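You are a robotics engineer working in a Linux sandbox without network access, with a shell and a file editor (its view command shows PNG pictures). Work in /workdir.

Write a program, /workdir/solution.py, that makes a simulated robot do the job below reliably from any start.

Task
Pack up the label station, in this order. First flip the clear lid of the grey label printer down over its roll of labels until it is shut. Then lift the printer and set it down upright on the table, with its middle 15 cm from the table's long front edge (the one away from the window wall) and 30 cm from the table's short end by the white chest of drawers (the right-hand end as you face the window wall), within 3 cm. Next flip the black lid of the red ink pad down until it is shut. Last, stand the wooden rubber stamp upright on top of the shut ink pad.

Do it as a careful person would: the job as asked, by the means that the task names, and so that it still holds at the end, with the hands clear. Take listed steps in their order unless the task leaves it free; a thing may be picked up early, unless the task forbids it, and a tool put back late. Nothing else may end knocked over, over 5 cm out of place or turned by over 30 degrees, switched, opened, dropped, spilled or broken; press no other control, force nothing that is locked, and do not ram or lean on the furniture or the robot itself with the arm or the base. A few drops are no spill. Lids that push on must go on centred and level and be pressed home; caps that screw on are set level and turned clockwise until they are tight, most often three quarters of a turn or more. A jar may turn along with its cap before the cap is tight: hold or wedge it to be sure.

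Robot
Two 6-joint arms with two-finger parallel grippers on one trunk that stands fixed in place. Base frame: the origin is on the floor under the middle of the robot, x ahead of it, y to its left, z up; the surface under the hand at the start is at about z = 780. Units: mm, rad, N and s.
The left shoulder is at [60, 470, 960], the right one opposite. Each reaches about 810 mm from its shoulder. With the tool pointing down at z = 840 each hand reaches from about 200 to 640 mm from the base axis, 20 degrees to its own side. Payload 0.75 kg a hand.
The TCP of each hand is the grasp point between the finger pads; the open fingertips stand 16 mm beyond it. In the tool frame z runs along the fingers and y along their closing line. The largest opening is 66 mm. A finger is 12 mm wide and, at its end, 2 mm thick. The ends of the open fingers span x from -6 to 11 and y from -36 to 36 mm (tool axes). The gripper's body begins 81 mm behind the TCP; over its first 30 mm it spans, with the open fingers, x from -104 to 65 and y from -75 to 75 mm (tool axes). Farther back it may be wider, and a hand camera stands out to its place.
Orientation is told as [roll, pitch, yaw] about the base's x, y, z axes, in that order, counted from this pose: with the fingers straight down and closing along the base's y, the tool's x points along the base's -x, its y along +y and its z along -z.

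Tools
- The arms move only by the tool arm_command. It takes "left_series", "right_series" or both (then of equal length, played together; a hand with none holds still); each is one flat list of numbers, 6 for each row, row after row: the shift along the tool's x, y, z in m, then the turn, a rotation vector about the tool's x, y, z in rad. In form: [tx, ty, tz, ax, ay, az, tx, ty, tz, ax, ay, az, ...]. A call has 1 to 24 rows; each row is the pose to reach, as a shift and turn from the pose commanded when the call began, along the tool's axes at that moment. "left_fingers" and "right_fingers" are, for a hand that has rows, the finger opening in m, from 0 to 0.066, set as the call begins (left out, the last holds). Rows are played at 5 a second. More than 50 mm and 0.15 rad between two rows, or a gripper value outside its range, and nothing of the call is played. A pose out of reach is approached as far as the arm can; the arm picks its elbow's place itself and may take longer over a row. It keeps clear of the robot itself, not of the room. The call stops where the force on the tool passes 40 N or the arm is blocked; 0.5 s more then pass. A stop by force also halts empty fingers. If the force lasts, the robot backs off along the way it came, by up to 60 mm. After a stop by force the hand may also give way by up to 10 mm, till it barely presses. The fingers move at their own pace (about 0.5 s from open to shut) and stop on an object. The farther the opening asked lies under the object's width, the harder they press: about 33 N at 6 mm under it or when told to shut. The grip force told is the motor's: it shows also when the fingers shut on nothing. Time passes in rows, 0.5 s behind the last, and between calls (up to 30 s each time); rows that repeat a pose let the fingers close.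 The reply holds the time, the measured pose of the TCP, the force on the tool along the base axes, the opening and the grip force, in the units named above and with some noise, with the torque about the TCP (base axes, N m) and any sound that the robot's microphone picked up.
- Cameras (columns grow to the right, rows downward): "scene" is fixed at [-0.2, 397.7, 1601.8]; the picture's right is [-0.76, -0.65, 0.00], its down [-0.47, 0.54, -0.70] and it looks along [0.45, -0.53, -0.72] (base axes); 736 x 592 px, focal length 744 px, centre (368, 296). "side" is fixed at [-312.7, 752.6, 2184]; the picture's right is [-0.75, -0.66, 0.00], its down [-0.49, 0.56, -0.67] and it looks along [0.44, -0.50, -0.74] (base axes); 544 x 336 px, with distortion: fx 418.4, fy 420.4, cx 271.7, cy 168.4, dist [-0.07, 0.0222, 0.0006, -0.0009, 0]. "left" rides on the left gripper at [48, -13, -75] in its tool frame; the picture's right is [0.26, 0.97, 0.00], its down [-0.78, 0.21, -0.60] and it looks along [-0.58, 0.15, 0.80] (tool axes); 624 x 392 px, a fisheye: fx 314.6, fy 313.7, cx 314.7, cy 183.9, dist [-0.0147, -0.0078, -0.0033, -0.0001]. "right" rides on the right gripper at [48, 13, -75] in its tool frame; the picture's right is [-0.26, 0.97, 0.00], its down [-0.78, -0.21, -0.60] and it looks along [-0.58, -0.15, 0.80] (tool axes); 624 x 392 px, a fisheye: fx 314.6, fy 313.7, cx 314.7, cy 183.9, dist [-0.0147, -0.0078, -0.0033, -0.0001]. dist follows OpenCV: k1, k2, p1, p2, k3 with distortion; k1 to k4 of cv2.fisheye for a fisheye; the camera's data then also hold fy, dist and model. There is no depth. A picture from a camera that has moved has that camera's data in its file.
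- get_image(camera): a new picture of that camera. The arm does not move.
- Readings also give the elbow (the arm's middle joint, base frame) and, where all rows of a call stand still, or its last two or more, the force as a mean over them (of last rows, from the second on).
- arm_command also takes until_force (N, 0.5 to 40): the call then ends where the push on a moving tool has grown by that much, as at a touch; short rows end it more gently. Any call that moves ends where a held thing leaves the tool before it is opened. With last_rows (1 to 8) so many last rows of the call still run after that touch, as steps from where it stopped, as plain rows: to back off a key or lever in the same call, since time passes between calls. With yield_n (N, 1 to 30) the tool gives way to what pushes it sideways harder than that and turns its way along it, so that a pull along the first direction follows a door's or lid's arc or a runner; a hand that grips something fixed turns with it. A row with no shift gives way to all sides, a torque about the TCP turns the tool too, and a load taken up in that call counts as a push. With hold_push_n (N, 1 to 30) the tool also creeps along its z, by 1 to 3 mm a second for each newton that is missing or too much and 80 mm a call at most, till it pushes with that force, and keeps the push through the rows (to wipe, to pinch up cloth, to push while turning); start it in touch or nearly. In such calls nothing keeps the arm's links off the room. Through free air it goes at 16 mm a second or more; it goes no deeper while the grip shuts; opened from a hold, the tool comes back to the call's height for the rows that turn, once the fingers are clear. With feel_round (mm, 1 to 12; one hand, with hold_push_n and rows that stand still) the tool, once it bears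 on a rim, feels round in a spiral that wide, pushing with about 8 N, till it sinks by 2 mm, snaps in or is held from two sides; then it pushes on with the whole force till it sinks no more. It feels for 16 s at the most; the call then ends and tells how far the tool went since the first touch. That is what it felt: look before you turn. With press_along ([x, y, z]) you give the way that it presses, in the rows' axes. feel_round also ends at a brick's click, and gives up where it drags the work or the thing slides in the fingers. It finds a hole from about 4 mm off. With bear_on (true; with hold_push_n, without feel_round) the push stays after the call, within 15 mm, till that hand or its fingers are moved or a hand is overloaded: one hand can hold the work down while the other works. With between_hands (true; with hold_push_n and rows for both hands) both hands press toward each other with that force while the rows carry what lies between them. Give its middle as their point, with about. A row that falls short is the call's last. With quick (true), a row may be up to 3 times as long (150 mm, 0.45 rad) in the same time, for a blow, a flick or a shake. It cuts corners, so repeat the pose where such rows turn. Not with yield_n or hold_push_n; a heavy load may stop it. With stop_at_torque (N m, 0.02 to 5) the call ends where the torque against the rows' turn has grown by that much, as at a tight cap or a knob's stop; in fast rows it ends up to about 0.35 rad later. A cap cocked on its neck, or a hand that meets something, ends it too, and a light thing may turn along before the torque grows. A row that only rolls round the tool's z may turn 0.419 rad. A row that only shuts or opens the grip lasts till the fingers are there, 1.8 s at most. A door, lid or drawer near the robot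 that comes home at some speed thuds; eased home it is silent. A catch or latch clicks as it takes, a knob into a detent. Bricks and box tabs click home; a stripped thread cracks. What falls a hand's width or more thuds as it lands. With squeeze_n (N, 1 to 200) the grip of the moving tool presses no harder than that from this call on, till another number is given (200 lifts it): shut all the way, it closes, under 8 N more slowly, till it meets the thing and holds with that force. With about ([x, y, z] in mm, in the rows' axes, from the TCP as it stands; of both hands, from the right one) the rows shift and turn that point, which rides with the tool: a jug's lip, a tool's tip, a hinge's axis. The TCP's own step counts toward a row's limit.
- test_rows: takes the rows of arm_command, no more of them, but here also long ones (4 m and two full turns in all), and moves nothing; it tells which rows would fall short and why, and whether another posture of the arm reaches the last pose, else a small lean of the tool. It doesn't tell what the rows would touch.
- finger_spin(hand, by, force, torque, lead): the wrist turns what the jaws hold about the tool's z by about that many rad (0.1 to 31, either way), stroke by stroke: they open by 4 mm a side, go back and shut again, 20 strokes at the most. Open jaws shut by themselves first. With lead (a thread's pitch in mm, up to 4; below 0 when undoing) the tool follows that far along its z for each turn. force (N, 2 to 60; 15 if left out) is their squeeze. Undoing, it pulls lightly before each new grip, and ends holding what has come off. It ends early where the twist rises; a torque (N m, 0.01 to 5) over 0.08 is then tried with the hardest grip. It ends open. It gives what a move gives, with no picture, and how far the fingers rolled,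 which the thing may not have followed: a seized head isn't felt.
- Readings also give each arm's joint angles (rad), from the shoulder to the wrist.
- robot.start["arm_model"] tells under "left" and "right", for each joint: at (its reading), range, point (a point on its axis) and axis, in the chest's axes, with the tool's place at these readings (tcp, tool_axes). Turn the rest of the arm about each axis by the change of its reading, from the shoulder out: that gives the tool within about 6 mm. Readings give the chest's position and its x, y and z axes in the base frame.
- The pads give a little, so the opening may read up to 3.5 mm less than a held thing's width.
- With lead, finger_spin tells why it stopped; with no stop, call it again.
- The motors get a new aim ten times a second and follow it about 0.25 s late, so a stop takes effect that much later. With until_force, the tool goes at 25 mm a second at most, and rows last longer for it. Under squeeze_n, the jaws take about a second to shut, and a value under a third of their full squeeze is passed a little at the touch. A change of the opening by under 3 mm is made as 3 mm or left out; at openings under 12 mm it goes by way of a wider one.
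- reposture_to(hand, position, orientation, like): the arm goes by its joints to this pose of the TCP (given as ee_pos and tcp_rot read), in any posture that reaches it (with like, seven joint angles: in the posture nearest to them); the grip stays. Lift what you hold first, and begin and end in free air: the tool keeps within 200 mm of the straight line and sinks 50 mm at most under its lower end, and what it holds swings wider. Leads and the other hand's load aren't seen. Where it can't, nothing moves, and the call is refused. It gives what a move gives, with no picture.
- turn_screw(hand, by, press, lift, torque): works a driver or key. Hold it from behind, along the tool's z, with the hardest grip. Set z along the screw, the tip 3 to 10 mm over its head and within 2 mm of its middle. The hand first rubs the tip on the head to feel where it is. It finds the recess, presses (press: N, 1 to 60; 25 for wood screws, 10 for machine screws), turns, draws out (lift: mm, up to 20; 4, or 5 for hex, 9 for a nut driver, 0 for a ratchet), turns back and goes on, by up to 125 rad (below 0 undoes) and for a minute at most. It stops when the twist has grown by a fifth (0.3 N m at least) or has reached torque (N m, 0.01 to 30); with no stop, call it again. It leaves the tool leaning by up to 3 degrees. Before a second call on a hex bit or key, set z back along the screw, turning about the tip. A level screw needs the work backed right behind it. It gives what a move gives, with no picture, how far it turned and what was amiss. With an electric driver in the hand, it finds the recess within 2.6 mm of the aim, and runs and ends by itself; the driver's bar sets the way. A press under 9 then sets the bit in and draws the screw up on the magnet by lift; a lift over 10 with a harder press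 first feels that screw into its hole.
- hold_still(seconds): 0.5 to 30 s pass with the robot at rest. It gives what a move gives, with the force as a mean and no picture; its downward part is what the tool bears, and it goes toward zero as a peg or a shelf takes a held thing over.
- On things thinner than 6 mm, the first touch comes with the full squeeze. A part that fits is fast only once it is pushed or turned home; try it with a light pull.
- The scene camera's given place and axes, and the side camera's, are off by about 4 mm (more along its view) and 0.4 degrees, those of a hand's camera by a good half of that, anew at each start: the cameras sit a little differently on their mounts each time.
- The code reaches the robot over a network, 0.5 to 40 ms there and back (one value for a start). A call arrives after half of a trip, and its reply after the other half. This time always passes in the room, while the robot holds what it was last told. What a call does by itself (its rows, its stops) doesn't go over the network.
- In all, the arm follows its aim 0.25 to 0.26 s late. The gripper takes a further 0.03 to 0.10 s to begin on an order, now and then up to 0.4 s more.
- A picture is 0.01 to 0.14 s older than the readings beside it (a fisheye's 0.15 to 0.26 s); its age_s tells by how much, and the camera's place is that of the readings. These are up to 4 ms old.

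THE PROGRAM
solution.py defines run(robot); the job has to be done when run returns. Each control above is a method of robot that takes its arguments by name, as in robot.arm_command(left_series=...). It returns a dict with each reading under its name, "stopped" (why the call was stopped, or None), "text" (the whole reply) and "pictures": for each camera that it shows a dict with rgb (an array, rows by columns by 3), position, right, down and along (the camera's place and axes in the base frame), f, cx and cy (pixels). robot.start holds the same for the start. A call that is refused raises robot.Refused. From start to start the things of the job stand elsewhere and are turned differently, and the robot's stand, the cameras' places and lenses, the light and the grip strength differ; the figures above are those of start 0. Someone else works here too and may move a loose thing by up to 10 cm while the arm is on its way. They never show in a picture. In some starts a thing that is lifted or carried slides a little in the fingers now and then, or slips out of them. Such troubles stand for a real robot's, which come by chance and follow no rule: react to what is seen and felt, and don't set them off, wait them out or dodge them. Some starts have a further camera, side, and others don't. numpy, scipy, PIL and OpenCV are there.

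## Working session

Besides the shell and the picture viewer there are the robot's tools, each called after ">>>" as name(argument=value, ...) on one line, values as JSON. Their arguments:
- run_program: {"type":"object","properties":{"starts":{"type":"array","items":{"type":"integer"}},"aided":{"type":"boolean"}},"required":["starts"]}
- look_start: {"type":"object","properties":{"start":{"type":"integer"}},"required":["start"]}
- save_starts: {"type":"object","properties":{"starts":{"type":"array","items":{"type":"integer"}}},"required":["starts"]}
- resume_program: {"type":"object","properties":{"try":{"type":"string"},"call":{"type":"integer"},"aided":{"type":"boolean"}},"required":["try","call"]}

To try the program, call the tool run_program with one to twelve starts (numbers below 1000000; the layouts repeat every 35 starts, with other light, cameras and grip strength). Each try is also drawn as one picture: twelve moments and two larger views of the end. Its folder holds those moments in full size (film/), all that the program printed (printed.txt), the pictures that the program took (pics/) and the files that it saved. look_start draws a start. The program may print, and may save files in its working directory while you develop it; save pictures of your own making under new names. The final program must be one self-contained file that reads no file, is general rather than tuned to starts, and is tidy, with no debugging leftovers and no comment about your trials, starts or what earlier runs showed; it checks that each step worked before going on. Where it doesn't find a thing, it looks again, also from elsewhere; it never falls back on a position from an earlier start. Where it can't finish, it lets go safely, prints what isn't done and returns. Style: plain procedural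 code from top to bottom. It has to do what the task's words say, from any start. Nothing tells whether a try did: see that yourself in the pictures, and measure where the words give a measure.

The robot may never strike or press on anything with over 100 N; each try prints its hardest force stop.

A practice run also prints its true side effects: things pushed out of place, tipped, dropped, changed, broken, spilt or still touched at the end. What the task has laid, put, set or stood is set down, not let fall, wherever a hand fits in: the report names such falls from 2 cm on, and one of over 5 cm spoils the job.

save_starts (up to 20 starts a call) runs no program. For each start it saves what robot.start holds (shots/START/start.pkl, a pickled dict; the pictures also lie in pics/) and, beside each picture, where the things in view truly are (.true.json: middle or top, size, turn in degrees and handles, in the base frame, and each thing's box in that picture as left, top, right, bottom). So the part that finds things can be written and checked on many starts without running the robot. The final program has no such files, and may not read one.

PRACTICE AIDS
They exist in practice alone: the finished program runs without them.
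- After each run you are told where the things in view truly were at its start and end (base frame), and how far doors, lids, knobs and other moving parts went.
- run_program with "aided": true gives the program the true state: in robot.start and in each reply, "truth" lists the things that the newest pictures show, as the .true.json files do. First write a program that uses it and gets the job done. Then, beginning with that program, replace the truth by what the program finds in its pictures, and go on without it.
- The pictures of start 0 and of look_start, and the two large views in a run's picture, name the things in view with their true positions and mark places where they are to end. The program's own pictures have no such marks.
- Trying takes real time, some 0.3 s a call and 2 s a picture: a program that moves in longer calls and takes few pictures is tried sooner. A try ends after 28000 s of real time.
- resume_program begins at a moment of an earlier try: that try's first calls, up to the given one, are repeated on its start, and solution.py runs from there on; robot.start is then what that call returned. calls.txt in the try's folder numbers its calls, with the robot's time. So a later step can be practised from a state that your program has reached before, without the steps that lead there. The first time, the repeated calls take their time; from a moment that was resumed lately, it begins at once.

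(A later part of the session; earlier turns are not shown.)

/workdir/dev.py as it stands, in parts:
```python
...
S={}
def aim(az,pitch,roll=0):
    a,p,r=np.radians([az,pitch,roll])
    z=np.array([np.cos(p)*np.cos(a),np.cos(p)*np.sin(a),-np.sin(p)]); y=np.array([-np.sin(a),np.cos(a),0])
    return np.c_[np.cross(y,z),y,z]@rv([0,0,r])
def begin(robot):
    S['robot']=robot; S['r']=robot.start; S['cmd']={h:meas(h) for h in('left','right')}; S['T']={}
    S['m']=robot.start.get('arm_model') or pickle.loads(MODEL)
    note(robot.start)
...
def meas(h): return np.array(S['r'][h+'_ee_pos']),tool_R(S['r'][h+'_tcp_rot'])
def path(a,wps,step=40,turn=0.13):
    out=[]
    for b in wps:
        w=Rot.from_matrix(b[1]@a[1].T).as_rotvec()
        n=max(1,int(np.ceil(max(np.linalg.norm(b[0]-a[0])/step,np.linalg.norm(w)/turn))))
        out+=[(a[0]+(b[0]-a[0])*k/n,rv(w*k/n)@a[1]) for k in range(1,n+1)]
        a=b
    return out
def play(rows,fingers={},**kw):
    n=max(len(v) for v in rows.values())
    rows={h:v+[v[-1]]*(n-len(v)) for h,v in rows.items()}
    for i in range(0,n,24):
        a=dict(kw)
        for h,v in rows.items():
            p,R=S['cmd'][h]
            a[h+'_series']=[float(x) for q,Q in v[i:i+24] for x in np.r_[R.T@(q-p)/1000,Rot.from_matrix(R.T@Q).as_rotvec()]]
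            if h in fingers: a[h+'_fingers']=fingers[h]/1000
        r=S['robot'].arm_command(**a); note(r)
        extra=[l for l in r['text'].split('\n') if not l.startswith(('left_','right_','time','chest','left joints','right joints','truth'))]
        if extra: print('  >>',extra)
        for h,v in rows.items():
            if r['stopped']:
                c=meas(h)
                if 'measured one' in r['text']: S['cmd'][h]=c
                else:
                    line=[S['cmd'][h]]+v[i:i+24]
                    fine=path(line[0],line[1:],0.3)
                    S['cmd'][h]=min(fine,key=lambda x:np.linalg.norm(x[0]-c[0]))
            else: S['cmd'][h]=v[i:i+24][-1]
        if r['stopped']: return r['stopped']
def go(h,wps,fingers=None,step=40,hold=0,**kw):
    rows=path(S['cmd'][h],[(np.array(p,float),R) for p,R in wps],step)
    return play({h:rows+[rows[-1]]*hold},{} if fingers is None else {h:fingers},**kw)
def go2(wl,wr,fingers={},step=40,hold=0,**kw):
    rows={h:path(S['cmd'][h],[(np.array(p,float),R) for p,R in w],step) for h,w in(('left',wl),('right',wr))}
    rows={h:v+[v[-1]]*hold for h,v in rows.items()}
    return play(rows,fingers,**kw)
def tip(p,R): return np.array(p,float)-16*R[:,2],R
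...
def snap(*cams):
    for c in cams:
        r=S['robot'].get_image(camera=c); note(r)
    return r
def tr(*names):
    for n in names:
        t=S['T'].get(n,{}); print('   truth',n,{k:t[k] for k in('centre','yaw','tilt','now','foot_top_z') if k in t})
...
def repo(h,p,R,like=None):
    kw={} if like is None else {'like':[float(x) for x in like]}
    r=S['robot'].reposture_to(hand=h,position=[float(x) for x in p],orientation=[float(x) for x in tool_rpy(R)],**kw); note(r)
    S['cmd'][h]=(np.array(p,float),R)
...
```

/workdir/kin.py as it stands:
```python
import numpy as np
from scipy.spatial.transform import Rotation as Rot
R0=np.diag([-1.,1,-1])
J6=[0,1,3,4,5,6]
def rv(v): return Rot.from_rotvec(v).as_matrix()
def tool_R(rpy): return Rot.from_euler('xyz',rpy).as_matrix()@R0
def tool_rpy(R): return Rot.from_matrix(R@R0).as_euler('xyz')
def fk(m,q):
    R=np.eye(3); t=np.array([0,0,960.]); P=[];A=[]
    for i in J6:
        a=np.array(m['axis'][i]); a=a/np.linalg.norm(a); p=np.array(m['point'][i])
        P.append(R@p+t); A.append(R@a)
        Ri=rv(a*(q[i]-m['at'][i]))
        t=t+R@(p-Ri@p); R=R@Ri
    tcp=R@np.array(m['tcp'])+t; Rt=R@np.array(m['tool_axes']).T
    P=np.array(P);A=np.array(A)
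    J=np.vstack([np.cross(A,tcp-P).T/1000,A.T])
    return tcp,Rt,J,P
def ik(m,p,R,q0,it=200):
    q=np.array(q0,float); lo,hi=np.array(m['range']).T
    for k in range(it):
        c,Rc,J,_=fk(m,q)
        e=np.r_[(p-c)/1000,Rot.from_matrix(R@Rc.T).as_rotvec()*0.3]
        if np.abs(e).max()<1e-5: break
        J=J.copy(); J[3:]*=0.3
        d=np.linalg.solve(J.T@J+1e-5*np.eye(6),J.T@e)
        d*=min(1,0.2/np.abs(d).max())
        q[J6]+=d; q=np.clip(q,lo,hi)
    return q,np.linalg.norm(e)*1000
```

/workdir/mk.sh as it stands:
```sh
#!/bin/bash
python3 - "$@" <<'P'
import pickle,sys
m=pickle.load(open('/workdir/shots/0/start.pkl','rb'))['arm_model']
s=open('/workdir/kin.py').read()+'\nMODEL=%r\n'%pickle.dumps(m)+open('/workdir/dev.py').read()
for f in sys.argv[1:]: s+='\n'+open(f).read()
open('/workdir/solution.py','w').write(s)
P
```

```bash
cd /workdir; grep -o "stopped in.*limit at [0-9]* N" runs/006_start23/printed.txt | head; cat > an.py <<'E'
import pickle,sys
from kin import *
np.set_printoptions(precision=1,suppress=True,linewidth=200)
L,M=pickle.load(open(sys.argv[1],'rb'))
for e in L:
    m=M[e['h']]; qc,err=ik(m,*e['cmd'],e['q']); J=fk(m,e['q'])[2]
    f=lambda v,w=5,p=1:' '.join('%*.*f'%(w,p,x) for x in v)
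    print(e['h'][0],'%-11s'%e['tag'].replace(' ',''),'e',f(e['m'][0]-e['cmd'][0],3,0),'dq',f(1000*(e['q']-qc)[J6],3,0),'F',f(e['F'],3,0),'T',f(e['T'],4),'tau',f(J.T@np.r_[e['F'],e['T']],4))
E
python3 an.py runs/006_start23/log.pkl
```

```text
stopped in row 4 (left hand): the force on the tool passed its limit at 40 N
stopped in row 2 (left hand): the force on the tool passed its limit at 40 N
stopped in row 1 (left hand): the force on the tool passed its limit at 40 N
stopped in row 3 (left hand): the force on the tool passed its limit at 40 N
stopped in row 3 (left hand): the force on the tool passed its limit at 40 N
stopped in row 3 (right hand): the force on the tool passed its limit at 43 N
stopped in row 4 (right hand): the force on the tool passed its limit at 44 N
stopped in row 10 (right hand): the force on the tool passed its limit at 40 N
stopped in row 5 (right hand): the force on the tool passed its limit at 40 N
l [0,0,30]    e   0  -0  -4 dq   2  15  -3  -0   4  -1 F   8  -5   5 T  0.2  0.3 -0.0 tau  0.2 -1.0 -3.6  0.1 -1.4 -0.0
l [0,0,-30]   e  -3   1 -12 dq  -0  27  12  -0  -1  -2 F  -1  -1  -9 T -0.1 -0.3  0.1 tau  0.3  2.5  2.4  0.2 -0.4  0.1
l [25,0,0]    e   1   0 -10 dq  -2  32  -3  -0   3  -8 F  14  -6   3 T  0.1  0.2 -0.1 tau -0.2 -0.2 -4.8 -0.2 -2.8 -0.1
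l [-25,0,0]   e  -4   2  -4 dq  -0  -1  14  -0   3  -2 F -12   5  -5 T  0.1  0.0  0.0 tau  0.2  1.0  5.0  0.1  2.7  0.0
l [0,25,0]    e  -4   2  -4 dq  -2  -3  14  -0   3  -6 F -11   7  -6 T  0.0 -0.1 -0.0 tau -0.2  1.2  5.2 -0.2  2.6 -0.0
l [0,-25,0]   e   1  -1  -8 dq   2  29  -3  -0   3  -1 F  13  -8   2 T -0.0 -0.2  0.0 tau  0.3 -0.2 -4.9  0.2 -3.2  0.0
l wait        e   0  -0  -8 dq  -0  27   0  -0   3  -1 F  11  -6   0 T -0.0 -0.1  0.0 tau  0.1  0.2 -3.5  0.1 -2.6  0.0
l [0,0,30]    e   0   1  -7 dq  -0   8   0   1   7  -1 F   1  -2   6 T  0.3  0.1  0.0 tau  0.2 -3.3 -2.7 -0.0 -0.9 -0.0
l [0,0,-30]   e  -1   1 -26 dq  -0  27  15   3   1  -5 F  -8  10  -6 T -0.2 -0.2  0.0 tau  0.4  3.4  4.8 -0.0  2.2 -0.1
l [25,0,0]    e   2  -0 -36 dq  -3  52   0   6   5  -8 F  17 -23   0 T  0.3  0.2 -0.0 tau -0.8  1.1 -5.0 -0.0 -3.2  0.0
l [-25,0,0]   e  -2   1 -11 dq   2   8  10   1   3  -1 F -14  20  -4 T -0.2 -0.2  0.0 tau  0.5  1.2  5.7  0.0  3.2 -0.0
l [0,25,0]    e  -0   3 -11 dq  -3   5  17   4   0  -8 F -13  21  -4 T -0.3 -0.1 -0.0 tau -0.4  1.0  5.5  0.0  3.1  0.1
l [0,-25,0]   e  -0  -1 -36 dq   2  50   3   3   5  -3 F  15 -24   1 T  0.3  0.1 -0.0 tau  0.6  0.6 -5.3  0.0 -3.3 -0.1
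l wait        e  -0  -0 -35 dq  -0  47   7   3   3  -3 F  11 -19  -1 T  0.2  0.1 -0.0 tau  0.5  1.5 -3.4  0.0 -2.3 -0.0
l [0,0,30]    e   2  -0 -19 dq  -0  27  -3  -2  10  -0 F   9 -16   5 T  0.3  0.2  0.0 tau -0.4 -2.5 -3.4 -0.0 -1.9  0.1
l [0,0,-30]   e   1   1 -29 dq  -0  27  21  -4  -4   3 F  -7  15  -4 T -0.2 -0.1 -0.0 tau -0.7  2.4  3.2 -0.0  1.7  0.0
l [25,0,0]    e   0   0   0 dq   0   1  -1   3   2  -1 F -19  32  -2 T -0.2 -0.2 -0.0 tau  0.3  0.5  3.7  0.0  3.0 -0.0
l [-25,0,0]   e   2  -1 -32 dq  -4  46  -5  18  -0 -11 F   8 -16  -3 T  0.3  0.2  0.0 tau  0.6  3.2  0.3  0.1 -0.4  0.0
l [0,25,0]    e  -0  -1  -0 dq   1  14 -31  -2  26   1 F -16  34  -4 T -0.3 -0.1 -0.1 tau -1.5  0.7  4.2 -0.1  3.1  0.0
l [0,-25,0]   e   0   0   0 dq   0  -0   1  -3  -1   4 F -11  24  -2 T -0.1 -0.0 -0.1 tau -1.4  1.0  3.1 -0.1  2.4  0.0
l wait        e  -0  -2   5 dq   1   1 -15  -3   6   4 F -11  23  -1 T -0.2 -0.1  0.0 tau -1.1  0.1  2.3 -0.1  2.0  0.0
l [0,0,30]    e   2  -1  -6 dq  -0  27  -7   2   8  -1 F  12  -6   7 T  0.2  0.2 -0.0 tau -0.1 -0.4 -4.5 -0.2 -2.4 -0.0
l [0,0,-30]   e  -0  -0 -13 dq  -0  25  16   2  -3  -1 F  -0  -0  -9 T -0.1 -0.4 -0.0 tau  0.2  2.4  2.3  0.0 -0.4 -0.0
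l [25,0,0]    e   3  -0  -9 dq  -5  28  -0   2   1  -4 F  14  -6   6 T  0.1  0.1 -0.1 tau -0.2 -0.2 -4.9 -0.2 -2.9 -0.0
l [-25,0,0]   e  -3   2  -4 dq  -0  -3  16   2   1   3 F -12   5  -8 T  0.1 -0.1  0.0 tau  0.2  1.1  5.1  0.1  2.6  0.0
l [0,25,0]    e  -3   2  -4 dq  -5  -3  16   2   1  -4 F -11   7  -8 T  0.0  0.0 -0.0 tau -0.3  1.1  5.0 -0.2  2.6 -0.0
l [0,-25,0]   e   2  -2  -8 dq  -0  28  -1   3   1   3 F  14  -8   5 T  0.1 -0.1  0.0 tau  0.2 -0.2 -4.9  0.1 -3.1  0.0
l wait        e   2  -1  -9 dq  -0  27   2   3   1   3 F  11  -6   3 T  0.0 -0.0  0.0 tau  0.2  0.2 -3.4  0.1 -2.4  0.0
r [0,0,30]    e  -1  -1   0 dq  -1  -2   1  -2   1  -0 F   3  -0   7 T -0.2  0.4  0.0 tau -0.2 -2.2 -2.3 -0.2 -0.1 -0.0
r [0,0,-30]   e  -6  -1 -15 dq   1  33  13  -2  -6  -0 F  -1  -0 -11 T  0.0 -0.5  0.1 tau -0.0  3.3  2.6 -0.1 -0.3 -0.1
r [25,0,0]    e  -2  -2 -11 dq  -4  33  -2  -2   3  -3 F  16   2  -2 T -0.1  0.4  0.1 tau -0.2 -0.2 -5.1 -0.2 -2.9 -0.1
r [-25,0,0]   e  -4   0  -4 dq   3  -1  15  -2  -7   6 F -14  -2  -2 T  0.1 -0.4 -0.0 tau  0.3  1.2  5.2  0.2  2.5  0.0
r [0,25,0]    e  -2   0  -6 dq   3  17  -1  -2  -0   6 F   8   3   2 T -0.1  0.2 -0.0 tau  0.3 -1.0 -3.3  0.1 -1.5  0.0
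r [0,-25,0]   e  -5  -3  -9 dq  -4  15  15  -2  -4  -3 F  -4  -2  -3 T  0.0  0.1  0.1 tau -0.3  1.5  2.4 -0.2  0.9 -0.1
r wait        e  -4  -2  -8 dq  -2  15  12  -2  -4  -3 F  -3  -1  -3 T -0.0  0.1  0.1 tau -0.1  1.2  1.8 -0.1  0.7 -0.0
r [0,0,30]    e  -1  -0  -1 dq   1   1   2  -6  -2   2 F   4  -0   6 T  0.2  0.2  0.3 tau -0.4 -2.1 -2.0  1.0  0.5 -0.0
r [0,0,-30]   e  -5   0 -17 dq   1  38  10  -1  -9  -3 F   2   1  -9 T -0.2 -0.2 -0.3 tau -0.2  3.1  1.0 -0.7 -1.8  0.0
r [25,0,0]    e  -3   1 -15 dq   3  39  -4  -8   0   0 F  16  -1  -7 T  0.2  0.2  0.2 tau -2.4  1.7 -3.5  1.1 -2.9  0.0
r [-25,0,0]   e  -3  -1  -5 dq  -2   3  12  -3  -9  -7 F -14   1   3 T -0.2 -0.2 -0.4 tau  2.1 -0.3  3.7 -1.3  2.0 -0.0
r [0,25,0]    e  -3   2  -4 dq   5   3  10  -3  -9   4 F -11   3   2 T -0.2 -0.1 -0.4 tau  2.2 -0.2  2.9 -0.8  1.6  0.1
r [0,-25,0]   e  -2  -2  -5 dq  -4   8   2  -8   0  -7 F   4  -2   3 T  0.1  0.1  0.4 tau -0.8 -1.1 -1.6  0.5  0.0 -0.1
r wait        e  -2  -2  -5 dq  -4  10   3  -8   0  -7 F   2  -1   2 T  0.1  0.1  0.3 tau -0.5 -0.8 -0.9  0.3  0.1 -0.1
r press800    e  -0  -1  -0 dq  -4   0  -0   3   0  -3 F   4  -0   7 T -0.1  0.4  0.1 tau -0.2 -2.5 -2.5 -0.2 -0.3 -0.0
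r press792    e   0  -1   4 dq  -4 -12  -1   3  11  -3 F   2  -0  18 T -0.1  0.7 -0.1 tau -0.3 -6.1 -3.9  0.0  0.2  0.1
r press788    e   0  -1   8 dq  -4 -22  -1   3  19  -3 F  -1  -1  30 T -0.2  0.9 -0.0 tau -0.3 -9.4 -4.5 -0.1  1.1  0.0
r press784    e   0   0   0 dq  -0  -0   1   1  -0  -3 F  -7  -4  37 T  0.0  0.1 -0.1 tau -1.0 -11.5 -4.0 -0.3  1.4  0.1
r drag5       e   3  -4  12 dq -10 -35   0  -7  21  -2 F  -7  -5  27 T -0.2  0.9 -0.0 tau -1.2 -7.4 -1.3 -0.4  2.3  0.0
r drag10      e   4  -8  12 dq -21 -36   1 -14  20  -8 F  -9 -10  29 T -0.1  0.5  0.0 tau -2.6 -7.9 -0.5 -1.0  2.6 -0.0
r drag20      e   6 -18  12 dq -42 -37   3 -31  17 -15 F  -9 -19  29 T -0.1  0.2  0.1 tau -5.7 -7.9  0.1 -2.2  2.8 -0.1
r drag30      e   0   0   0 dq  -2  -1   2   2  -1  -3 F   3   2   6 T -0.0  0.0 -0.0 tau  0.6 -2.6 -2.6  0.2 -0.7  0.0
r drag40      e   0   0   0 dq   1   1  -1   1   1  -1 F -11 -27  24 T  0.1 -0.2 -0.1 tau -8.1 -5.7  2.6 -2.8  3.3  0.1
r drag20      e   6  -4  12 dq -11 -33  -3  -9  10  -3 F  -3  -1  22 T -0.3  0.6  0.0 tau  0.0 -6.5 -2.3 -0.1  1.2 -0.0
r drag0       e   2  14  12 dq  31 -31  -4  24  12  11 F  -9  16  23 T -0.0  0.6 -0.1 tau  6.3 -6.9 -2.0  2.4  1.5  0.1
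r drag-20     e   0   0   0 dq  -1  -0  -1   1   1  -2 F   3  -4   4 T  0.0  0.0 -0.0 tau -1.6 -1.7 -1.6 -0.5 -0.4  0.0
r drag-40     e  -1  27  12 dq  59 -36   5  49  11  16 F -20  21  27 T  0.2  0.2 -0.1 tau  8.2 -6.5  1.9  3.2  3.5  0.1
```

```bash
cd /workdir; python3 - <<'E'
s=open('dev.py').read()
s=s.replace("S={}\n","""S={}
import builtins
def print(*a,**k):
    with open('out.txt','a') as f: builtins.print(*a,file=f,**k)
""",1)
s=s.replace("'right joints','truth'))]","'right joints','truth','stops so far'))]")
s=s.replace("if extra: print('  >>',extra)","if extra: print('  >>',[l[:260] for l in extra])")
s+='''
def level(az,pitch):
    """closing line parallel to the printer's side"""
    z=aim(az,pitch)[:,2]; y=np.cross(z,[0,1.,0]); y/=np.linalg.norm(y)
    if y@aim(az,pitch)[:,1]<0: y=-y
    return np.c_[np.cross(y,z),y,z]
def both(tag=''):
    for h in('left','right'):
        r=S['r']; p,R=meas(h); c=S['cmd'][h]; q=np.array(r[h+'_joint angles']); F=r.get(h+'_mean force',r[h+'_ft_force'])
        qc,e=ik(S['m'][h],c[0],c[1],q); P=fk(S['m'][h],q)[3]
        f=lambda v,w=4,p=0:' '.join('%*.*f'%(w,p,x) for x in v)
        print('%-6s'%tag,h[0],'tip',f(p+16*R[:,2]),'| F',f(F,3),'| dq',f(1000*(q-qc)[J6],3),'| d %.0f pitch %.0f'%(np.linalg.norm(P[4]-P[1]),np.degrees(np.arcsin(-R[2,2]))))
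'''
open('dev.py','w').write(s)
E
cat > e4.py <<'E'
def run(robot):
    begin(robot); snap('scene')
    c=np.array(S['T']['label printer']['centre'])+[14,0,0]; c[2]=832
    RL=level(-70,45); RR=aim(90,30)
    repo('left',[330,200,1040],aim(-50,70)); repo('right',[400,-350,1000],aim(60,60))
    go2([tip(c+[0,100,150],RL),tip(c+[0,80,10],RL)],[tip(c+[0,-120,110],RR),tip(c+[0,-80,0],RR)],fingers={'left':30,'right':60},hold=3)
    go2([tip(c+[0,66,10],RL)],[tip(c+[0,-66,0],RR)],step=5,hold=3); both('touch')
    snap('scene'); tr('label printer')
    about=list(map(float,RR.T@(c-S['cmd']['right'][0])))
    def sh(d,n,f):
        rows={h:[(S['cmd'][h][0]+np.array(d)*k/n,S['cmd'][h][1]) for k in range(1,n+1)] for h in('left','right')}
        rows={h:v+[v[-1]]*3 for h,v in rows.items()}
        play(rows,hold_push_n=f,between_hands=True,about=about); both(str(d)); snap('scene'); tr('label printer')
    sh([0,0,0],10,15)
    sh([0,0,50],10,15)
    sh([0,-40,0],10,15)
    sh([0,-40,0],10,15)
    sh([0,-40,0],10,15)
E
./mk.sh e4.py
```

```text
(no output)
```

>>> resume_program(try="004_start23", call=28, aided=true)

```text
start 23: the program ran to its end; ended at 39 s after 16 calls; force stops 4, the hardest at 40 N; side effects: label printer is still touched; picture: runs/007_start23/film.png
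truly, at the start (base frame, mm): printer lid middle [580.0, -172.0, 890.0], turned to 105.0 degrees (shut 0.0, open 105.0); label printer middle [432.0, -172.0, 820.0], turned -90.0 degrees; sorting table top [706.0, 208.0, 780.0], turned -90.0 degrees; ink pad lid middle [485.0, 78.0, 822.0], turned to 100.3 degrees (shut 0.0, open 178.0); rubber stamp middle [460.0, 239.0, 819.0], turned 94.0 degrees; ink pad middle [440.0, 59.0, 787.0], turned -67.0 degrees; print key middle [384.0, -212.0, 858.0], slid to -0.0 (shut 0.0, open 3.0); printer lid latch middle [419.0, -217.0, 864.0], slid to -0.0 (shut 0.0, open 6.0); printer power switch middle [383.0, -132.0, 859.0], turned to -12.0 degrees (shut -12.0, open 12.0); label roll middle [476.0, -172.0, 828.0], turned 0.0 degrees; parcel scale tare button middle [655.0, -151.0, 809.0], slid to -0.0 (shut 0.0, open 2.0); delivery card middle [630.0, -310.0, 780.0], turned -90.0 degrees; mailing bag middle [665.0, 191.0, 793.0], turned -164.0 degrees
truly, at the end (base frame, mm): printer lid middle [487.0, -182.0, 868.0], turned to -0.0 degrees (shut 0.0, open 105.0); label printer middle [433.0, -178.0, 820.0], turned -94.0 degrees; sorting table top [706.0, 208.0, 780.0], turned -90.0 degrees; ink pad lid middle [485.0, 78.0, 822.0], turned to 100.3 degrees (shut 0.0, open 178.0); rubber stamp middle [460.0, 239.0, 819.0], turned 94.0 degrees; ink pad middle [440.0, 59.0, 787.0], turned -67.0 degrees; printer lid latch middle [417.0, -222.0, 864.0], slid to -0.0 (shut 0.0, open 6.0); label roll middle [475.0, -180.0, 828.0], turned -3.0 degrees; print key middle [382.0, -214.0, 858.0], slid to -0.0 (shut 0.0, open 3.0); printer power switch middle [387.0, -134.0, 859.0], turned to -12.0 degrees (shut -12.0, open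 12.0); parcel scale tare button middle [655.0, -151.0, 809.0], slid to -0.0 (shut 0.0, open 2.0); delivery card middle [630.0, -310.0, 780.0], turned -90.0 degrees; parcel scale middle [770.0, -70.0, 794.0], turned -90.0 degrees; mailing bag middle [665.0, 191.0, 793.0], turned -164.0 degrees
truly, parts that move: printer lid turns from 0 (shut) to 105 (open) degrees: 105 at the start, -0 to 105 on the way, -0 at the end; ink pad lid turns from 0 (shut) to 178 (open) degrees: 100.3 at the start, 100.3 to 100.3 on the way, 100.3 at the end; print key slides from 0 (shut) to 3 (open) mm: -0 at the start, -0 to -0 on the way, -0 at the end; printer lid latch slides from 0 (shut) to 6 (open) mm: -0 at the start, -0 to -0 on the way, -0 at the end; printer power switch turns from -12 (shut) to 12 (open) degrees: -12 at the start, -12 to -12 on the way, -12 at the end; parcel scale tare button slides from 0 (shut) to 2 (open) mm: -0 at the start, -0 to -0 on the way, -0 at the end
```

```bash
cd /workdir; cat $(ls -d runs/* | tail -1)/out.txt
```

```text
touch  l tip  443 -102  831 | F -16  20   3 | dq   2   4  20  -5  -7   2 | d 545 pitch 46
touch  r tip  443 -239  830 | F  -6  -3   6 | dq  -1   1   7  -7   1  -1 | d 387 pitch 30
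   truth label printer {'centre': [432.0, -172.0, 820.0], 'yaw': -90.0, 'tilt': 0, 'foot_top_z': [780.0, 859.0]}
  >> ['stopped in row 5 (left hand): the force on the tool passed its limit at 40 N (the readings are from after the stop); the commanded pose is now the measured one']
[0, 0, 0] l tip  459 -104  820 | F -17  27   4 | dq  -0   1   0  -0   0   0 | d 559 pitch 48
[0, 0, 0] r tip  446 -236  826 | F  -9  -8   6 | dq   0   1  -2  -3   1   2 | d 388 pitch 31
   truth label printer {'centre': [432.0, -172.0, 820.0], 'yaw': -90.0, 'tilt': 0, 'foot_top_z': [780.0, 859.0]}
  >> ['stopped in row 5 (left hand): the force on the tool passed its limit at 40 N (the readings are from after the stop); the commanded pose is now the measured one']
[0, 0, 50] l tip  472 -104  832 | F  12 -15   0 | dq   1  -0  -0  -3  -2   1 | d 569 pitch 48
[0, 0, 50] r tip  448 -237  828 | F  -4   0   3 | dq   1   0   1   3  -2  -2 | d 388 pitch 32
   truth label printer {'centre': [432.0, -172.0, 820.0], 'yaw': -90.0, 'tilt': 0, 'foot_top_z': [780.0, 859.0]}
  >> ['stopped in row 4 (left hand): the force on the tool passed its limit at 40 N (the readings are from after the stop); the commanded pose is now the measured one']
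[0, -40, 0] l tip  483 -106  810 | F  25 -29  -7 | dq  -1   0  -2  -2   1   1 | d 581 pitch 51
[0, -40, 0] r tip  449 -240  827 | F  -2  -3   2 | dq  -0   1  -3  -1   1   2 | d 388 pitch 32
   truth label printer {'centre': [433.0, -176.0, 820.0], 'yaw': -93.0, 'tilt': 0, 'foot_top_z': [780.0, 859.0]}
  >> ['stopped in row 4 (left hand): the force on the tool passed its limit at 40 N (the readings are from after the stop); the commanded pose is now the measured one']
[0, -40, 0] l tip  495 -109  812 | F   6  -7  -5 | dq   1   1  -3  -1  -0   1 | d 592 pitch 51
[0, -40, 0] r tip  452 -242  827 | F   8  -2  -1 | dq  -0   1  -1  -0   0   1 | d 389 pitch 32
   truth label printer {'centre': [433.0, -178.0, 820.0], 'yaw': -94.0, 'tilt': 0, 'foot_top_z': [780.0, 859.0]}
  >> ['left hand out of reach, approached as far as the arm can: row 2 (row 2: joint 2 at its end (1 is at the shoulder); short by 1.0 mm and 0.0 rad)']
[0, -40, 0] l tip  507 -114  814 | F -19  32   5 | dq -42  97   0   8  25 -43 | d 603 pitch 52
[0, -40, 0] r tip  452 -242  827 | F -11  -7   2 | dq 103   6 -12  68 -59  31 | d 389 pitch 32
   truth label printer {'centre': [433.0, -178.0, 820.0], 'yaw': -94.0, 'tilt': 0, 'foot_top_z': [780.0, 859.0]}
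```

```bash
cd /workdir; cat >> dev.py <<'E'

KJ=np.array([150,300,260,75,80,60.])
def bias(h,q,F,s):
    """how far the joints rest from their command: load, sag and friction"""
    p,R,J,P=fk(S['m'][h],q); t=p+16*R[:,2]
    Jt=np.cross(J[3:].T,t-P)/1000
    r=np.linalg.norm((P[4]+100*R[:,2]-P[0])[:2])
    b=Jt@F/KJ
    b[1]+=0.048e-3*r; b[2]+=0.0065
    db=np.array([0.002,0.0135+0.000012*r,0.008,0.002,0.003,0.003])
    return b-db*s
def qnow(h): return np.array(S['r'][h+'_joint angles'])
def jrows(h,wps,F=(0,0,0),step=40,n=None,dirs=None):
    """rows for tip waypoints; F may be a function of the share done"""
    st=S.setdefault('J',{}).setdefault(h,dict(q=qnow(h),s=np.zeros(6),F=np.zeros(3),trim=np.zeros(6)))
    m=S['m'][h]; p,R=fk(m,st['q'])[:2]
    ps=path((p,R),[tip(*w) for w in wps],step)
    if n: ps=ps+[ps[-1]]*(n-len(ps))
    rows=[]; F0=st['F']; F=np.array(F,float)
    for k,(p,R) in enumerate(ps):
        q,e=ik(m,p,R,st['q'])
        if e>1: print('ik short',h,e)
        st['s']=np.clip(st['s']+(q-st['q'])[J6]/0.002,-1,1); st['q']=q
        if dirs:
            for j,v in dirs.items(): st['s'][j]=v
        st['F']=F0+(F-F0)*(k+1)/len(ps)
        qc=q.copy(); qc[J6]-=bias(h,q,st['F'],0.9*st['s'])+st['trim']
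        rows.append(fk(m,qc)[:2])
    return path(S['cmd'][h],rows,48,0.145)
def jgo(hs,fingers={},step=40,hold=0,n=None,F={},dirs={},**kw):
    rows={h:jrows(h,w,F.get(h,(0,0,0)),step,n,dirs.get(h)) for h,w in hs.items()}
    return play({h:v+[v[-1]]*hold for h,v in rows.items()},fingers,**kw)
def jerr(tag=''):
    both(tag)
    print('        qerr',*['%s %s'%(h[0],(1000*(qnow(h)-S['J'][h]['q'])[J6]).round().astype(int)) for h in('left','right')])
def tp():
    snap('scene'); t=S['T']['label printer']; print('        printer',t['centre'],t['yaw'],t['tilt'],t['foot_top_z'])
E
cat > e5.py <<'E'
def run(robot):
    begin(robot); snap('scene')
    c=np.array(S['T']['label printer']['centre'])+[14,0,0]; c[2]=832
    RL=level(-75,35); RR=aim(90,30)
    repo('left',[330,200,1040],aim(-50,70)); repo('right',[400,-350,1000],aim(60,60))
    jgo({'left':[(c+[0,100,150],RL),(c+[0,80,0],RL)],'right':[(c+[0,-120,110],RR),(c+[0,-80,0],RR)]},fingers={'left':0,'right':60},hold=3); jerr('near')
    def at(z,N,W,**k):
        jgo({'left':[(c+[0,69,z],RL)],'right':[(c+[0,-67,z],RR)]},F={'left':(0,N,-W),'right':(0,-N,-W)},step=3,hold=2,n=6,**k); jerr('%d %d'%(z,N)); tp()
    at(0,0,0); at(0,5,0,dirs={'left':{1:-1,2:1}}); at(0,15,0,dirs={'left':{1:-1,2:1}})
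    at(10,15,3); at(20,15,3); at(30,15,3)
    for N in (15,12,9,6): at(30,N,3)
E
./mk.sh e5.py
```

```text
(no output)
```

>>> resume_program(try="004_start23", call=28, aided=true)

```text
start 23: the program ran to its end; ended at 52 s after 24 calls; force stops 0; side effects: printer lid is still touched; printer latch is still touched; picture: runs/008_start23/film.png
truly, at the start (base frame, mm): printer lid middle [580.0, -172.0, 890.0], turned to 105.0 degrees (shut 0.0, open 105.0); label printer middle [432.0, -172.0, 820.0], turned -90.0 degrees; sorting table top [706.0, 208.0, 780.0], turned -90.0 degrees; ink pad lid middle [485.0, 78.0, 822.0], turned to 100.3 degrees (shut 0.0, open 178.0); rubber stamp middle [460.0, 239.0, 819.0], turned 94.0 degrees; ink pad middle [440.0, 59.0, 787.0], turned -67.0 degrees; print key middle [384.0, -212.0, 858.0], slid to -0.0 (shut 0.0, open 3.0); printer lid latch middle [419.0, -217.0, 864.0], slid to -0.0 (shut 0.0, open 6.0); printer power switch middle [383.0, -132.0, 859.0], turned to -12.0 degrees (shut -12.0, open 12.0); label roll middle [476.0, -172.0, 828.0], turned 0.0 degrees; parcel scale tare button middle [655.0, -151.0, 809.0], slid to -0.0 (shut 0.0, open 2.0); delivery card middle [630.0, -310.0, 780.0], turned -90.0 degrees; mailing bag middle [665.0, 191.0, 793.0], turned -164.0 degrees
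truly, at the end (base frame, mm): printer lid middle [481.0, -170.0, 868.0], turned to -0.0 degrees (shut 0.0, open 105.0); label printer middle [427.0, -179.0, 820.0], turned -81.0 degrees; sorting table top [706.0, 208.0, 780.0], turned -90.0 degrees; ink pad lid middle [485.0, 78.0, 822.0], turned to 100.3 degrees (shut 0.0, open 178.0); rubber stamp middle [460.0, 239.0, 819.0], turned 94.0 degrees; ink pad middle [440.0, 59.0, 787.0], turned -67.0 degrees; printer lid latch middle [421.0, -225.0, 864.0], slid to -0.0 (shut 0.0, open 6.0); print key middle [386.0, -225.0, 858.0], slid to -0.0 (shut 0.0, open 3.0); printer power switch middle [373.0, -146.0, 859.0], turned to -12.0 degrees (shut -12.0, open 12.0); label roll middle [469.0, -172.0, 828.0], turned 9.0 degrees; delivery card middle [630.0, -310.0, 780.0], turned -90.0 degrees; parcel scale tare button middle [655.0, -151.0, 809.0], slid to -0.0 (shut 0.0, open 2.0); parcel scale middle [770.0, -70.0, 794.0], turned -90.0 degrees; mailing bag middle [665.0, 191.0, 793.0], turned -164.0 degrees
truly, parts that move: printer lid turns from 0 (shut) to 105 (open) degrees: 105 at the start, -0 to 105 on the way, -0 at the end; ink pad lid turns from 0 (shut) to 178 (open) degrees: 100.3 at the start, 100.3 to 100.3 on the way, 100.3 at the end; print key slides from 0 (shut) to 3 (open) mm: -0 at the start, -0 to -0 on the way, -0 at the end; printer lid latch slides from 0 (shut) to 6 (open) mm: -0 at the start, -0 to -0 on the way, -0 at the end; printer power switch turns from -12 (shut) to 12 (open) degrees: -12 at the start, -12 to -12 on the way, -12 at the end; parcel scale tare button slides from 0 (shut) to 2 (open) mm: -0 at the start, -0 to -0 on the way, -0 at the end
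```

```bash
cd /workdir; cat $(ls -d runs/* | tail -1)/out.txt
```

```text
near   l tip  445  -93  835 | F -11  14   7 | dq   0   5  16  -7  -1   8 | d 518 pitch 35
near   r tip  448 -252  833 | F  -9  -2   6 | dq  -2   1  11  -3  -2   5 | d 388 pitch 30
        qerr l [ 2 -5  3 -5 -4  6] r [-1 -2 -3 -1 -4  2]
0 0    l tip  446 -103  835 | F -12  15   7 | dq  -1   4  19   6  -0  -9 | d 526 pitch 35
0 0    r tip  447 -239  832 | F -11  -3   6 | dq  -3   1  13  -4  -2  -9 | d 389 pitch 30
        qerr l [ 0 -6  5  4 -3 -6] r [-1 -2 -1 -2 -5 -6]
        printer [432.0, -172.0, 820.0] -90.0 0 [780.0, 859.0]
0 5    l tip  445 -104  835 | F   7  -3  -5 | dq -10  43   9   3  -3  -9 | d 526 pitch 35
0 5    r tip  446 -235  832 | F -10  -3   5 | dq  -5   6   8  -4  -2  -3 | d 390 pitch 30
        qerr l [ 4 -6  5  4 -3 -6] r [10  3 -7  2  0  0]
        printer [432.0, -172.0, 820.0] -90.0 0 [780.0, 859.0]
0 15   l tip  444 -104  835 | F   6   8  -4 | dq -36  45  17  -9  -9  -5 | d 526 pitch 35
0 15   r tip  445 -235  832 | F -10 -14   4 | dq -30   7   8 -19 -10 -15 | d 391 pitch 30
        qerr l [ 4 -8  5 -1 -3 -2] r [ 10   3  -8  -4   2 -12]
        printer [432.0, -172.0, 820.0] -90.0 0 [780.0, 859.0]
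10 15  l tip  440 -104  836 | F  -2  16  -8 | dq -33  65  17 -39  -1  24 | d 527 pitch 36
10 15  r tip  445 -235  843 | F   7 -13 -11 | dq -30  42   3 -21 -17 -16 | d 391 pitch 30
        qerr l [  7   6   0 -29   8  27] r [ 10   1  -9  -5   6 -13]
        printer [432.0, -172.0, 820.0] -90.0 0 [780.0, 859.0]
20 15  l tip  439 -105  844 | F   4   8 -12 | dq -31  69  21 -23  -2   2 | d 527 pitch 36
20 15  r tip  446 -234  856 | F  13  -9 -10 | dq -28  37   2 -13 -18   6 | d 390 pitch 30
        qerr l [  9  10   0 -12   6   5] r [12 -4 -9  4  4  8]
        printer [431.0, -173.0, 820.0] -89.0 0 [780.0, 859.0]
30 15  l tip  430 -109  844 | F   2   6 -16 | dq -19  86  25 -25   5   4 | d 528 pitch 37
30 15  r tip  446 -232  867 | F   8  -8 -10 | dq -25  38   4  -6 -16   7 | d 390 pitch 29
        qerr l [ 21  28  -5 -14  11   7] r [15 -3 -8 11  6  9]
        printer [427.0, -177.0, 820.0] -81.0 0 [780.0, 860.0]
30 15  l tip  430 -110  845 | F   3   6 -16 | dq -17  84  23 -25   5   4 | d 528 pitch 36
30 15  r tip  446 -232  867 | F   8  -9  -9 | dq -27  38   4  -6 -16   9 | d 390 pitch 29
        qerr l [ 23  26  -7 -14  11   7] r [13 -3 -8 11  6 11]
        printer [427.0, -178.0, 820.0] -81.0 1 [780.0, 861.0]
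30 12  l tip  430 -110  846 | F   4   0 -16 | dq -11  83  21 -21   9   7 | d 528 pitch 36
30 12  r tip  446 -233  868 | F   3  -7  -8 | dq -21  36   3  -8 -11  11 | d 391 pitch 29
        qerr l [ 21  26  -7 -12  14  10] r [12 -4 -9  6  8 13]
        printer [427.0, -178.0, 821.0] -81.0 1 [780.0, 862.0]
30 9   l tip  432 -109  848 | F   3  -1 -14 | dq  -7  81  17 -16  10  -0 | d 529 pitch 36
30 9   r tip  446 -233  868 | F   8  -4  -7 | dq -13  34   2  -5  -8   9 | d 391 pitch 29
        qerr l [18 24 -9 -9 14  3] r [12 -6 -9  6  8 11]
        printer [426.0, -178.0, 821.0] -81.0 2 [780.0, 863.0]
30 6   l tip  442 -108  865 | F   4   1  -9 | dq -10  58  13  -7   4  -3 | d 529 pitch 35
30 6   r tip  446 -233  868 | F   6  -1  -7 | dq  -5  34   2  -7  -2   5 | d 391 pitch 29
        qerr l [  7   2 -10  -2   7   0] r [12 -6 -9  2 11  7]
        printer [427.0, -179.0, 820.0] -81.0 0 [780.0, 859.0]
```

```bash
cd /workdir; cat > e6.py <<'E'
def run(robot):
    begin(robot); h='right'
    for name,R,w in [('vert open',aim(0,90),60),('+x edge 10',aim(0,80),0),('+x edge 30',aim(0,60),0),('-x edge 10',aim(0,100),0),('-x edge 30',aim(0,120),0),('outer 10',aim(0,80,90),0),('outer 30',aim(0,60,90),0),('vert shut',aim(0,90),0)]:
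        p=np.array([400,-430,780.])
        go(h,[tip(p+[0,0,80],R)],fingers=w); repo(h,*tip(p+[0,0,50],R))
        go(h,[tip(p+[0,0,25],R)],step=5,hold=2); F0=np.array(S['r'][h+'_mean force'])
        go(h,[tip(p+[0,0,-20],R)],step=3,until_force=6)
        c=S['cmd'][h][0]
        go(h,[(c+[0,0,-4],R)],hold=3); z=meas(h)[0][2]+16*R[2,2]; F1=np.array(S['r'][h+'_mean force'])
        out=[]
        for y in (15,30,45):
            go(h,[(c+[-0.05*y,y,-4],R)],step=3,hold=2); out.append((np.array(S['r'][h+'_mean force'])-F0).round(0).tolist()+[round((meas(h)[0]-S['cmd'][h][0])[1],1)])
        print(name,'z %.1f'%z,(F1-F0).round(0),out)
        go(h,[(c+[0,30,50],R)])
E
./mk.sh e6.py
```

```text
(no output)
```

>>> run_program(starts=[23], aided=true)

```text
start 23: the program crashed; ended at 106 s after 62 calls; force stops 0; side effects: none; picture: runs/009_start23/film.png
truly, at the start (base frame, mm): printer lid middle [580.0, -172.0, 890.0], turned to 105.0 degrees (shut 0.0, open 105.0); label printer middle [432.0, -172.0, 820.0], turned -90.0 degrees; sorting table top [706.0, 208.0, 780.0], turned -90.0 degrees; ink pad lid middle [485.0, 78.0, 822.0], turned to 100.3 degrees (shut 0.0, open 178.0); rubber stamp middle [460.0, 239.0, 819.0], turned 94.0 degrees; ink pad middle [440.0, 59.0, 787.0], turned -67.0 degrees; print key middle [384.0, -212.0, 858.0], slid to -0.0 (shut 0.0, open 3.0); printer lid latch middle [419.0, -217.0, 864.0], slid to -0.0 (shut 0.0, open 6.0); printer power switch middle [383.0, -132.0, 859.0], turned to -12.0 degrees (shut -12.0, open 12.0); label roll middle [476.0, -172.0, 828.0], turned 0.0 degrees; parcel scale tare button middle [655.0, -151.0, 809.0], slid to -0.0 (shut 0.0, open 2.0); delivery card middle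 [630.0, -310.0, 780.0], turned -90.0 degrees; mailing bag middle [665.0, 191.0, 793.0], turned -164.0 degrees
truly, at the end (base frame, mm): printer lid middle [580.0, -172.0, 890.0], turned to 105.0 degrees (shut 0.0, open 105.0); label printer middle [432.0, -172.0, 820.0], turned -90.0 degrees; sorting table top [706.0, 208.0, 780.0], turned -90.0 degrees; ink pad lid middle [485.0, 78.0, 822.0], turned to 100.3 degrees (shut 0.0, open 178.0); rubber stamp middle [460.0, 239.0, 819.0], turned 94.0 degrees; ink pad middle [440.0, 59.0, 787.0], turned -67.0 degrees; printer lid latch middle [419.0, -217.0, 864.0], slid to -0.0 (shut 0.0, open 6.0); print key middle [384.0, -212.0, 858.0], slid to -0.0 (shut 0.0, open 3.0); label roll middle [476.0, -172.0, 828.0], turned 0.0 degrees; delivery card middle [630.0, -310.0, 780.0], turned -90.0 degrees; printer power switch middle [383.0, -132.0, 859.0], turned to -12.0 degrees (shut -12.0, open 12.0); parcel scale tare button middle [655.0, -151.0, 809.0], slid to -0.0 (shut 0.0, open 2.0); mailing bag middle [665.0, 191.0, 793.0], turned -164.0 degrees
truly, parts that move: printer lid turns from 0 (shut) to 105 (open) degrees: 105 at the start, 105 to 105 on the way, 105 at the end; ink pad lid turns from 0 (shut) to 178 (open) degrees: 100.3 at the start, 100.3 to 100.3 on the way, 100.3 at the end; print key slides from 0 (shut) to 3 (open) mm: -0 at the start, -0 to -0 on the way, -0 at the end; printer lid latch slides from 0 (shut) to 6 (open) mm: -0 at the start, -0 to -0 on the way, -0 at the end; printer power switch turns from -12 (shut) to 12 (open) degrees: -12 at the start, -12 to -12 on the way, -12 at the end; parcel scale tare button slides from 0 (shut) to 2 (open) mm: -0 at the start, -0 to -0 on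 the way, -0 at the end
Traceback (most recent call last):
  File "solution.py", line 172, in run
    go(h,[(c+[-0.05*y,y,-4],R)],step=3,hold=2); out.append((np.array(S['r'][h+'_mean force'])-F0).round(0).tolist()+[round((meas(h)[0]-S['cmd'][h][0])[1],1)])
                                                                     ~~~~~~^^^^^^^^^^^^^^^^^
KeyError: 'right_mean force'
```

```bash
cd /workdir; grep -v "changed by as much" $(ls -d runs/* | tail -1)/out.txt
```

```text
vert open z 781.0 [-2.  1.  3.] [[-8.0, -9.0, 4.0, np.float64(-8.1)], [-17.0, -10.0, 3.0, np.float64(-8.2)], [-16.0, -10.0, 2.0, np.float64(-7.4)]]
+x edge 10 z 781.2 [-7. -1.  5.] [[-8.0, -12.0, 2.0, np.float64(-6.3)], [-16.0, -14.0, 2.0, np.float64(-7.7)], [-17.0, -13.0, 2.0, np.float64(-6.8)]]
+x edge 30 z 785.9 [-9. -4.  7.] [[-13.0, -14.0, 11.0, np.float64(-7.4)], [-13.0, -13.0, 9.0, np.float64(-5.9)], [-13.0, -13.0, 9.0, np.float64(-5.7)]]
-x edge 10 z 781.1 [-5. -1.  2.] [[-7.0, -12.0, 4.0, np.float64(-10.4)], [-15.0, -7.0, 0.0, np.float64(-6.1)], [-18.0, -8.0, 0.0, np.float64(-5.9)]]
-x edge 30 z 783.3 [-7. -1.  1.] [[-6.0, -11.0, 2.0, np.float64(-13.2)], [-18.0, -3.0, -2.0, np.float64(-3.0)], [-21.0, -4.0, -2.0, np.float64(-2.5)]]
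outer 10 z 779.7 [-4. -1.  7.] [[-14.0, -15.0, 4.0, np.float64(-10.5)], [-16.0, -14.0, 3.0, np.float64(-9.1)], [-16.0, -13.0, 3.0, np.float64(-8.2)]]
  >> ['right hand out of reach, approached as far as the arm can: row 1 (row 1: joint 6 at its end (1 is at the shoulder); short by 5.0 mm and 0.0 rad)']
  >> ['right hand out of reach, approached as far as the arm can: row 3 (row 3: joint 6 at its end (1 is at the shoulder); short by 4.0 mm and 0.017 rad)']
```

```bash
cd /workdir; cat > e6.py <<'E'
def run(robot):
    begin(robot); h='right'; sh=np.array([60,-470,0.])
    for name,R,w in [('vert open',aim(0,90),60),('+x edge 15',aim(0,75),0),('+x edge 40',aim(0,50),0),('-x edge 8',aim(0,98),0),('-x edge 16',aim(0,106),0),('-x edge 30',aim(0,120),0),('outer 15',aim(0,75,90),0),('outer 30',aim(0,60,90),0),('vert shut',aim(0,90),0)]:
        p=np.array([470 if R[0,2]>-0.01 else 400,-470,780.])
        go(h,[tip(p+[0,0,80],R)],fingers=w); repo(h,*tip(p+[0,0,50],R))
        go(h,[tip(p+[0,0,25],R)],step=5,hold=2); F0=np.array(S['r'][h+'_ft_force'])
        go(h,[tip(p+[0,0,-20],R)],step=3,until_force=6)
        c=S['cmd'][h][0]; z=meas(h)[0][2]+16*R[2,2]
        rows=[(sh+rv([0,0,a])@(c-sh),rv([0,0,a])@R) for a in np.r_[np.zeros(8),np.linspace(0,0.16,16)]]
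        play({h:rows},hold_push_n=12,press_along=[float(x) for x in R.T@[0,0,-1]])
        print(name,'z %.1f'%z,(np.array(S['r'][h+'_ft_force'])-F0).round(0),'waist lag %.0f'%(1000*(0.16-qnow(h)[0])),'r',c[0]-60)
        go(h,[(S['cmd'][h][0]+[0,0,60],S['cmd'][h][1])])
E
./mk.sh e6.py
```

```text
(no output)
```

>>> run_program(starts=[23], aided=true)

```text
start 23: the program ran to its end; ended at 115 s after 54 calls; force stops 2, the hardest at 40 N; side effects: none; picture: runs/010_start23/film.png
truly, at the start (base frame, mm): printer lid middle [580.0, -172.0, 890.0], turned to 105.0 degrees (shut 0.0, open 105.0); label printer middle [432.0, -172.0, 820.0], turned -90.0 degrees; sorting table top [706.0, 208.0, 780.0], turned -90.0 degrees; ink pad lid middle [485.0, 78.0, 822.0], turned to 100.3 degrees (shut 0.0, open 178.0); rubber stamp middle [460.0, 239.0, 819.0], turned 94.0 degrees; ink pad middle [440.0, 59.0, 787.0], turned -67.0 degrees; print key middle [384.0, -212.0, 858.0], slid to -0.0 (shut 0.0, open 3.0); printer lid latch middle [419.0, -217.0, 864.0], slid to -0.0 (shut 0.0, open 6.0); printer power switch middle [383.0, -132.0, 859.0], turned to -12.0 degrees (shut -12.0, open 12.0); label roll middle [476.0, -172.0, 828.0], turned 0.0 degrees; parcel scale tare button middle [655.0, -151.0, 809.0], slid to -0.0 (shut 0.0, open 2.0); delivery card middle [630.0, -310.0, 780.0], turned -90.0 degrees; mailing bag middle [665.0, 191.0, 793.0], turned -164.0 degrees
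truly, at the end (base frame, mm): printer lid middle [580.0, -172.0, 890.0], turned to 105.0 degrees (shut 0.0, open 105.0); label printer middle [432.0, -172.0, 820.0], turned -90.0 degrees; sorting table top [706.0, 208.0, 780.0], turned -90.0 degrees; ink pad lid middle [485.0, 78.0, 822.0], turned to 100.3 degrees (shut 0.0, open 178.0); rubber stamp middle [460.0, 239.0, 819.0], turned 94.0 degrees; ink pad middle [440.0, 59.0, 787.0], turned -67.0 degrees; printer lid latch middle [419.0, -217.0, 864.0], slid to -0.0 (shut 0.0, open 6.0); delivery card middle [630.0, -310.0, 780.0], turned -90.0 degrees; print key middle [384.0, -212.0, 858.0], slid to -0.0 (shut 0.0, open 3.0); label roll middle [476.0, -172.0, 828.0], turned 0.0 degrees; printer power switch middle [383.0, -132.0, 859.0], turned to -12.0 degrees (shut -12.0, open 12.0); parcel scale tare button middle [655.0, -151.0, 809.0], slid to -0.0 (shut 0.0, open 2.0); mailing bag middle [665.0, 191.0, 793.0], turned -164.0 degrees
truly, parts that move: printer lid turns from 0 (shut) to 105 (open) degrees: 105 at the start, 105 to 105 on the way, 105 at the end; ink pad lid turns from 0 (shut) to 178 (open) degrees: 100.3 at the start, 100.3 to 100.3 on the way, 100.3 at the end; print key slides from 0 (shut) to 3 (open) mm: -0 at the start, -0 to -0 on the way, -0 at the end; printer lid latch slides from 0 (shut) to 6 (open) mm: -0 at the start, -0 to -0 on the way, -0 at the end; printer power switch turns from -12 (shut) to 12 (open) degrees: -12 at the start, -12 to -12 on the way, -12 at the end; parcel scale tare button slides from 0 (shut) to 2 (open) mm: -0 at the start, -0 to -0 on the way, -0 at the end
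```

```bash
cd /workdir; grep -v "changed by as much" $(ls -d runs/* | tail -1)/out.txt
```

```text
vert open z 781.2 [ -6. -14.  10.] waist lag 38 r 410.0
+x edge 15 z 781.7 [-10. -16.  10.] waist lag 40 r 405.8588952783597
  >> ['stopped in row 4 (right hand): the force on the tool passed its limit at 40 N (the readings are from after the stop); the commanded pose is now the measured one']
+x edge 40 z 783.8 [ -7.  -0. -10.] waist lag 163 r 399.71539824501536
-x edge 8 z 781.2 [ -6. -14.   9.] waist lag 38 r 342.22676961536104
-x edge 16 z 782.0 [-10. -18.  12.] waist lag 36 r 344.410197693072
-x edge 30 z 784.0 [-10. -16.  11.] waist lag 40 r 348.0
outer 15 z 779.8 [-4. -7. -4.] waist lag 40 r 405.8588952783597
  >> ['stopped in row 18 (right hand): the force on the tool passed its limit at 40 N (the readings are from after the stop); the commanded pose is now the measured one']
outer 30 z 779.6 [-4.  4. -6.] waist lag 134 r 402.0
vert shut z 780.5 [ -4. -14.  11.] waist lag 47 r 410.0
```

```bash
cd /workdir; cat > e7.py <<'E'
def run(robot):
    begin(robot); h='right'; sh=np.array([60,-470,0.]); snap('scene')
    c0=np.array(S['T']['label printer']['centre'])
    for name,R,w,off in [('vert shut',aim(35,90),0,[70,-25]),('+x edge 25',aim(35,65),0,[70,-25]),('-x edge 10',aim(35,100),0,[50,-35]),('outer 20',aim(35,70,90),0,[70,-25]),('pad 20',aim(35,70,90),66,[70,-62]),('pad 40',aim(35,50,90),66,[70,-62]),('body shut',aim(35,90),0,[-66,-20])]:
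        p=c0+np.r_[off,60]
        if name.startswith('body'): p[2]=860
        if name.startswith('pad'):
            R=aim(90,70 if '20' in name else 50,90); y=R[:,1]*np.sign(R[2,1]); p=c0+[80,-45,60]-33*y
        go(h,[tip(p+[0,0,80],R)],fingers=w); repo(h,*tip(p+[0,0,50],R))
        go(h,[tip(p+[0,0,25],R)],step=5,hold=2); F0=np.array(S['r'][h+'_ft_force'])
        go(h,[tip(p+[0,0,-20],R)],step=3,until_force=6)
        c=S['cmd'][h][0]; z=meas(h)[0][2]+16*R[2,2]; A=0.09 if name[0]!='b' else 0.06
        if name.startswith('pad'): rows=[(c+[-a,0,0],R) for a in np.r_[np.zeros(8),np.linspace(0,50,16)]]
        else: rows=[(sh+rv([0,0,a])@(c-sh),rv([0,0,a])@R) for a in np.r_[np.zeros(8),np.linspace(0,A,16)]]
        play({h:rows},hold_push_n=10,press_along=[float(x) for x in R.T@[0,0,-1]])
        qc=ik(S['m'][h],*S['cmd'][h],qnow(h))[0]
        print(name,'z %.1f'%z,(np.array(S['r'][h+'_ft_force'])-F0).round(0),'waist lag %.0f'%(1000*(qc[0]-qnow(h)[0])),'r',np.linalg.norm((c-sh)[:2]).round(),meas(h)[0]-c); tp()
        go(h,[(meas(h)[0]+[0,0,70],S['cmd'][h][1])])
E
./mk.sh e7.py
```

```text
(no output)
```

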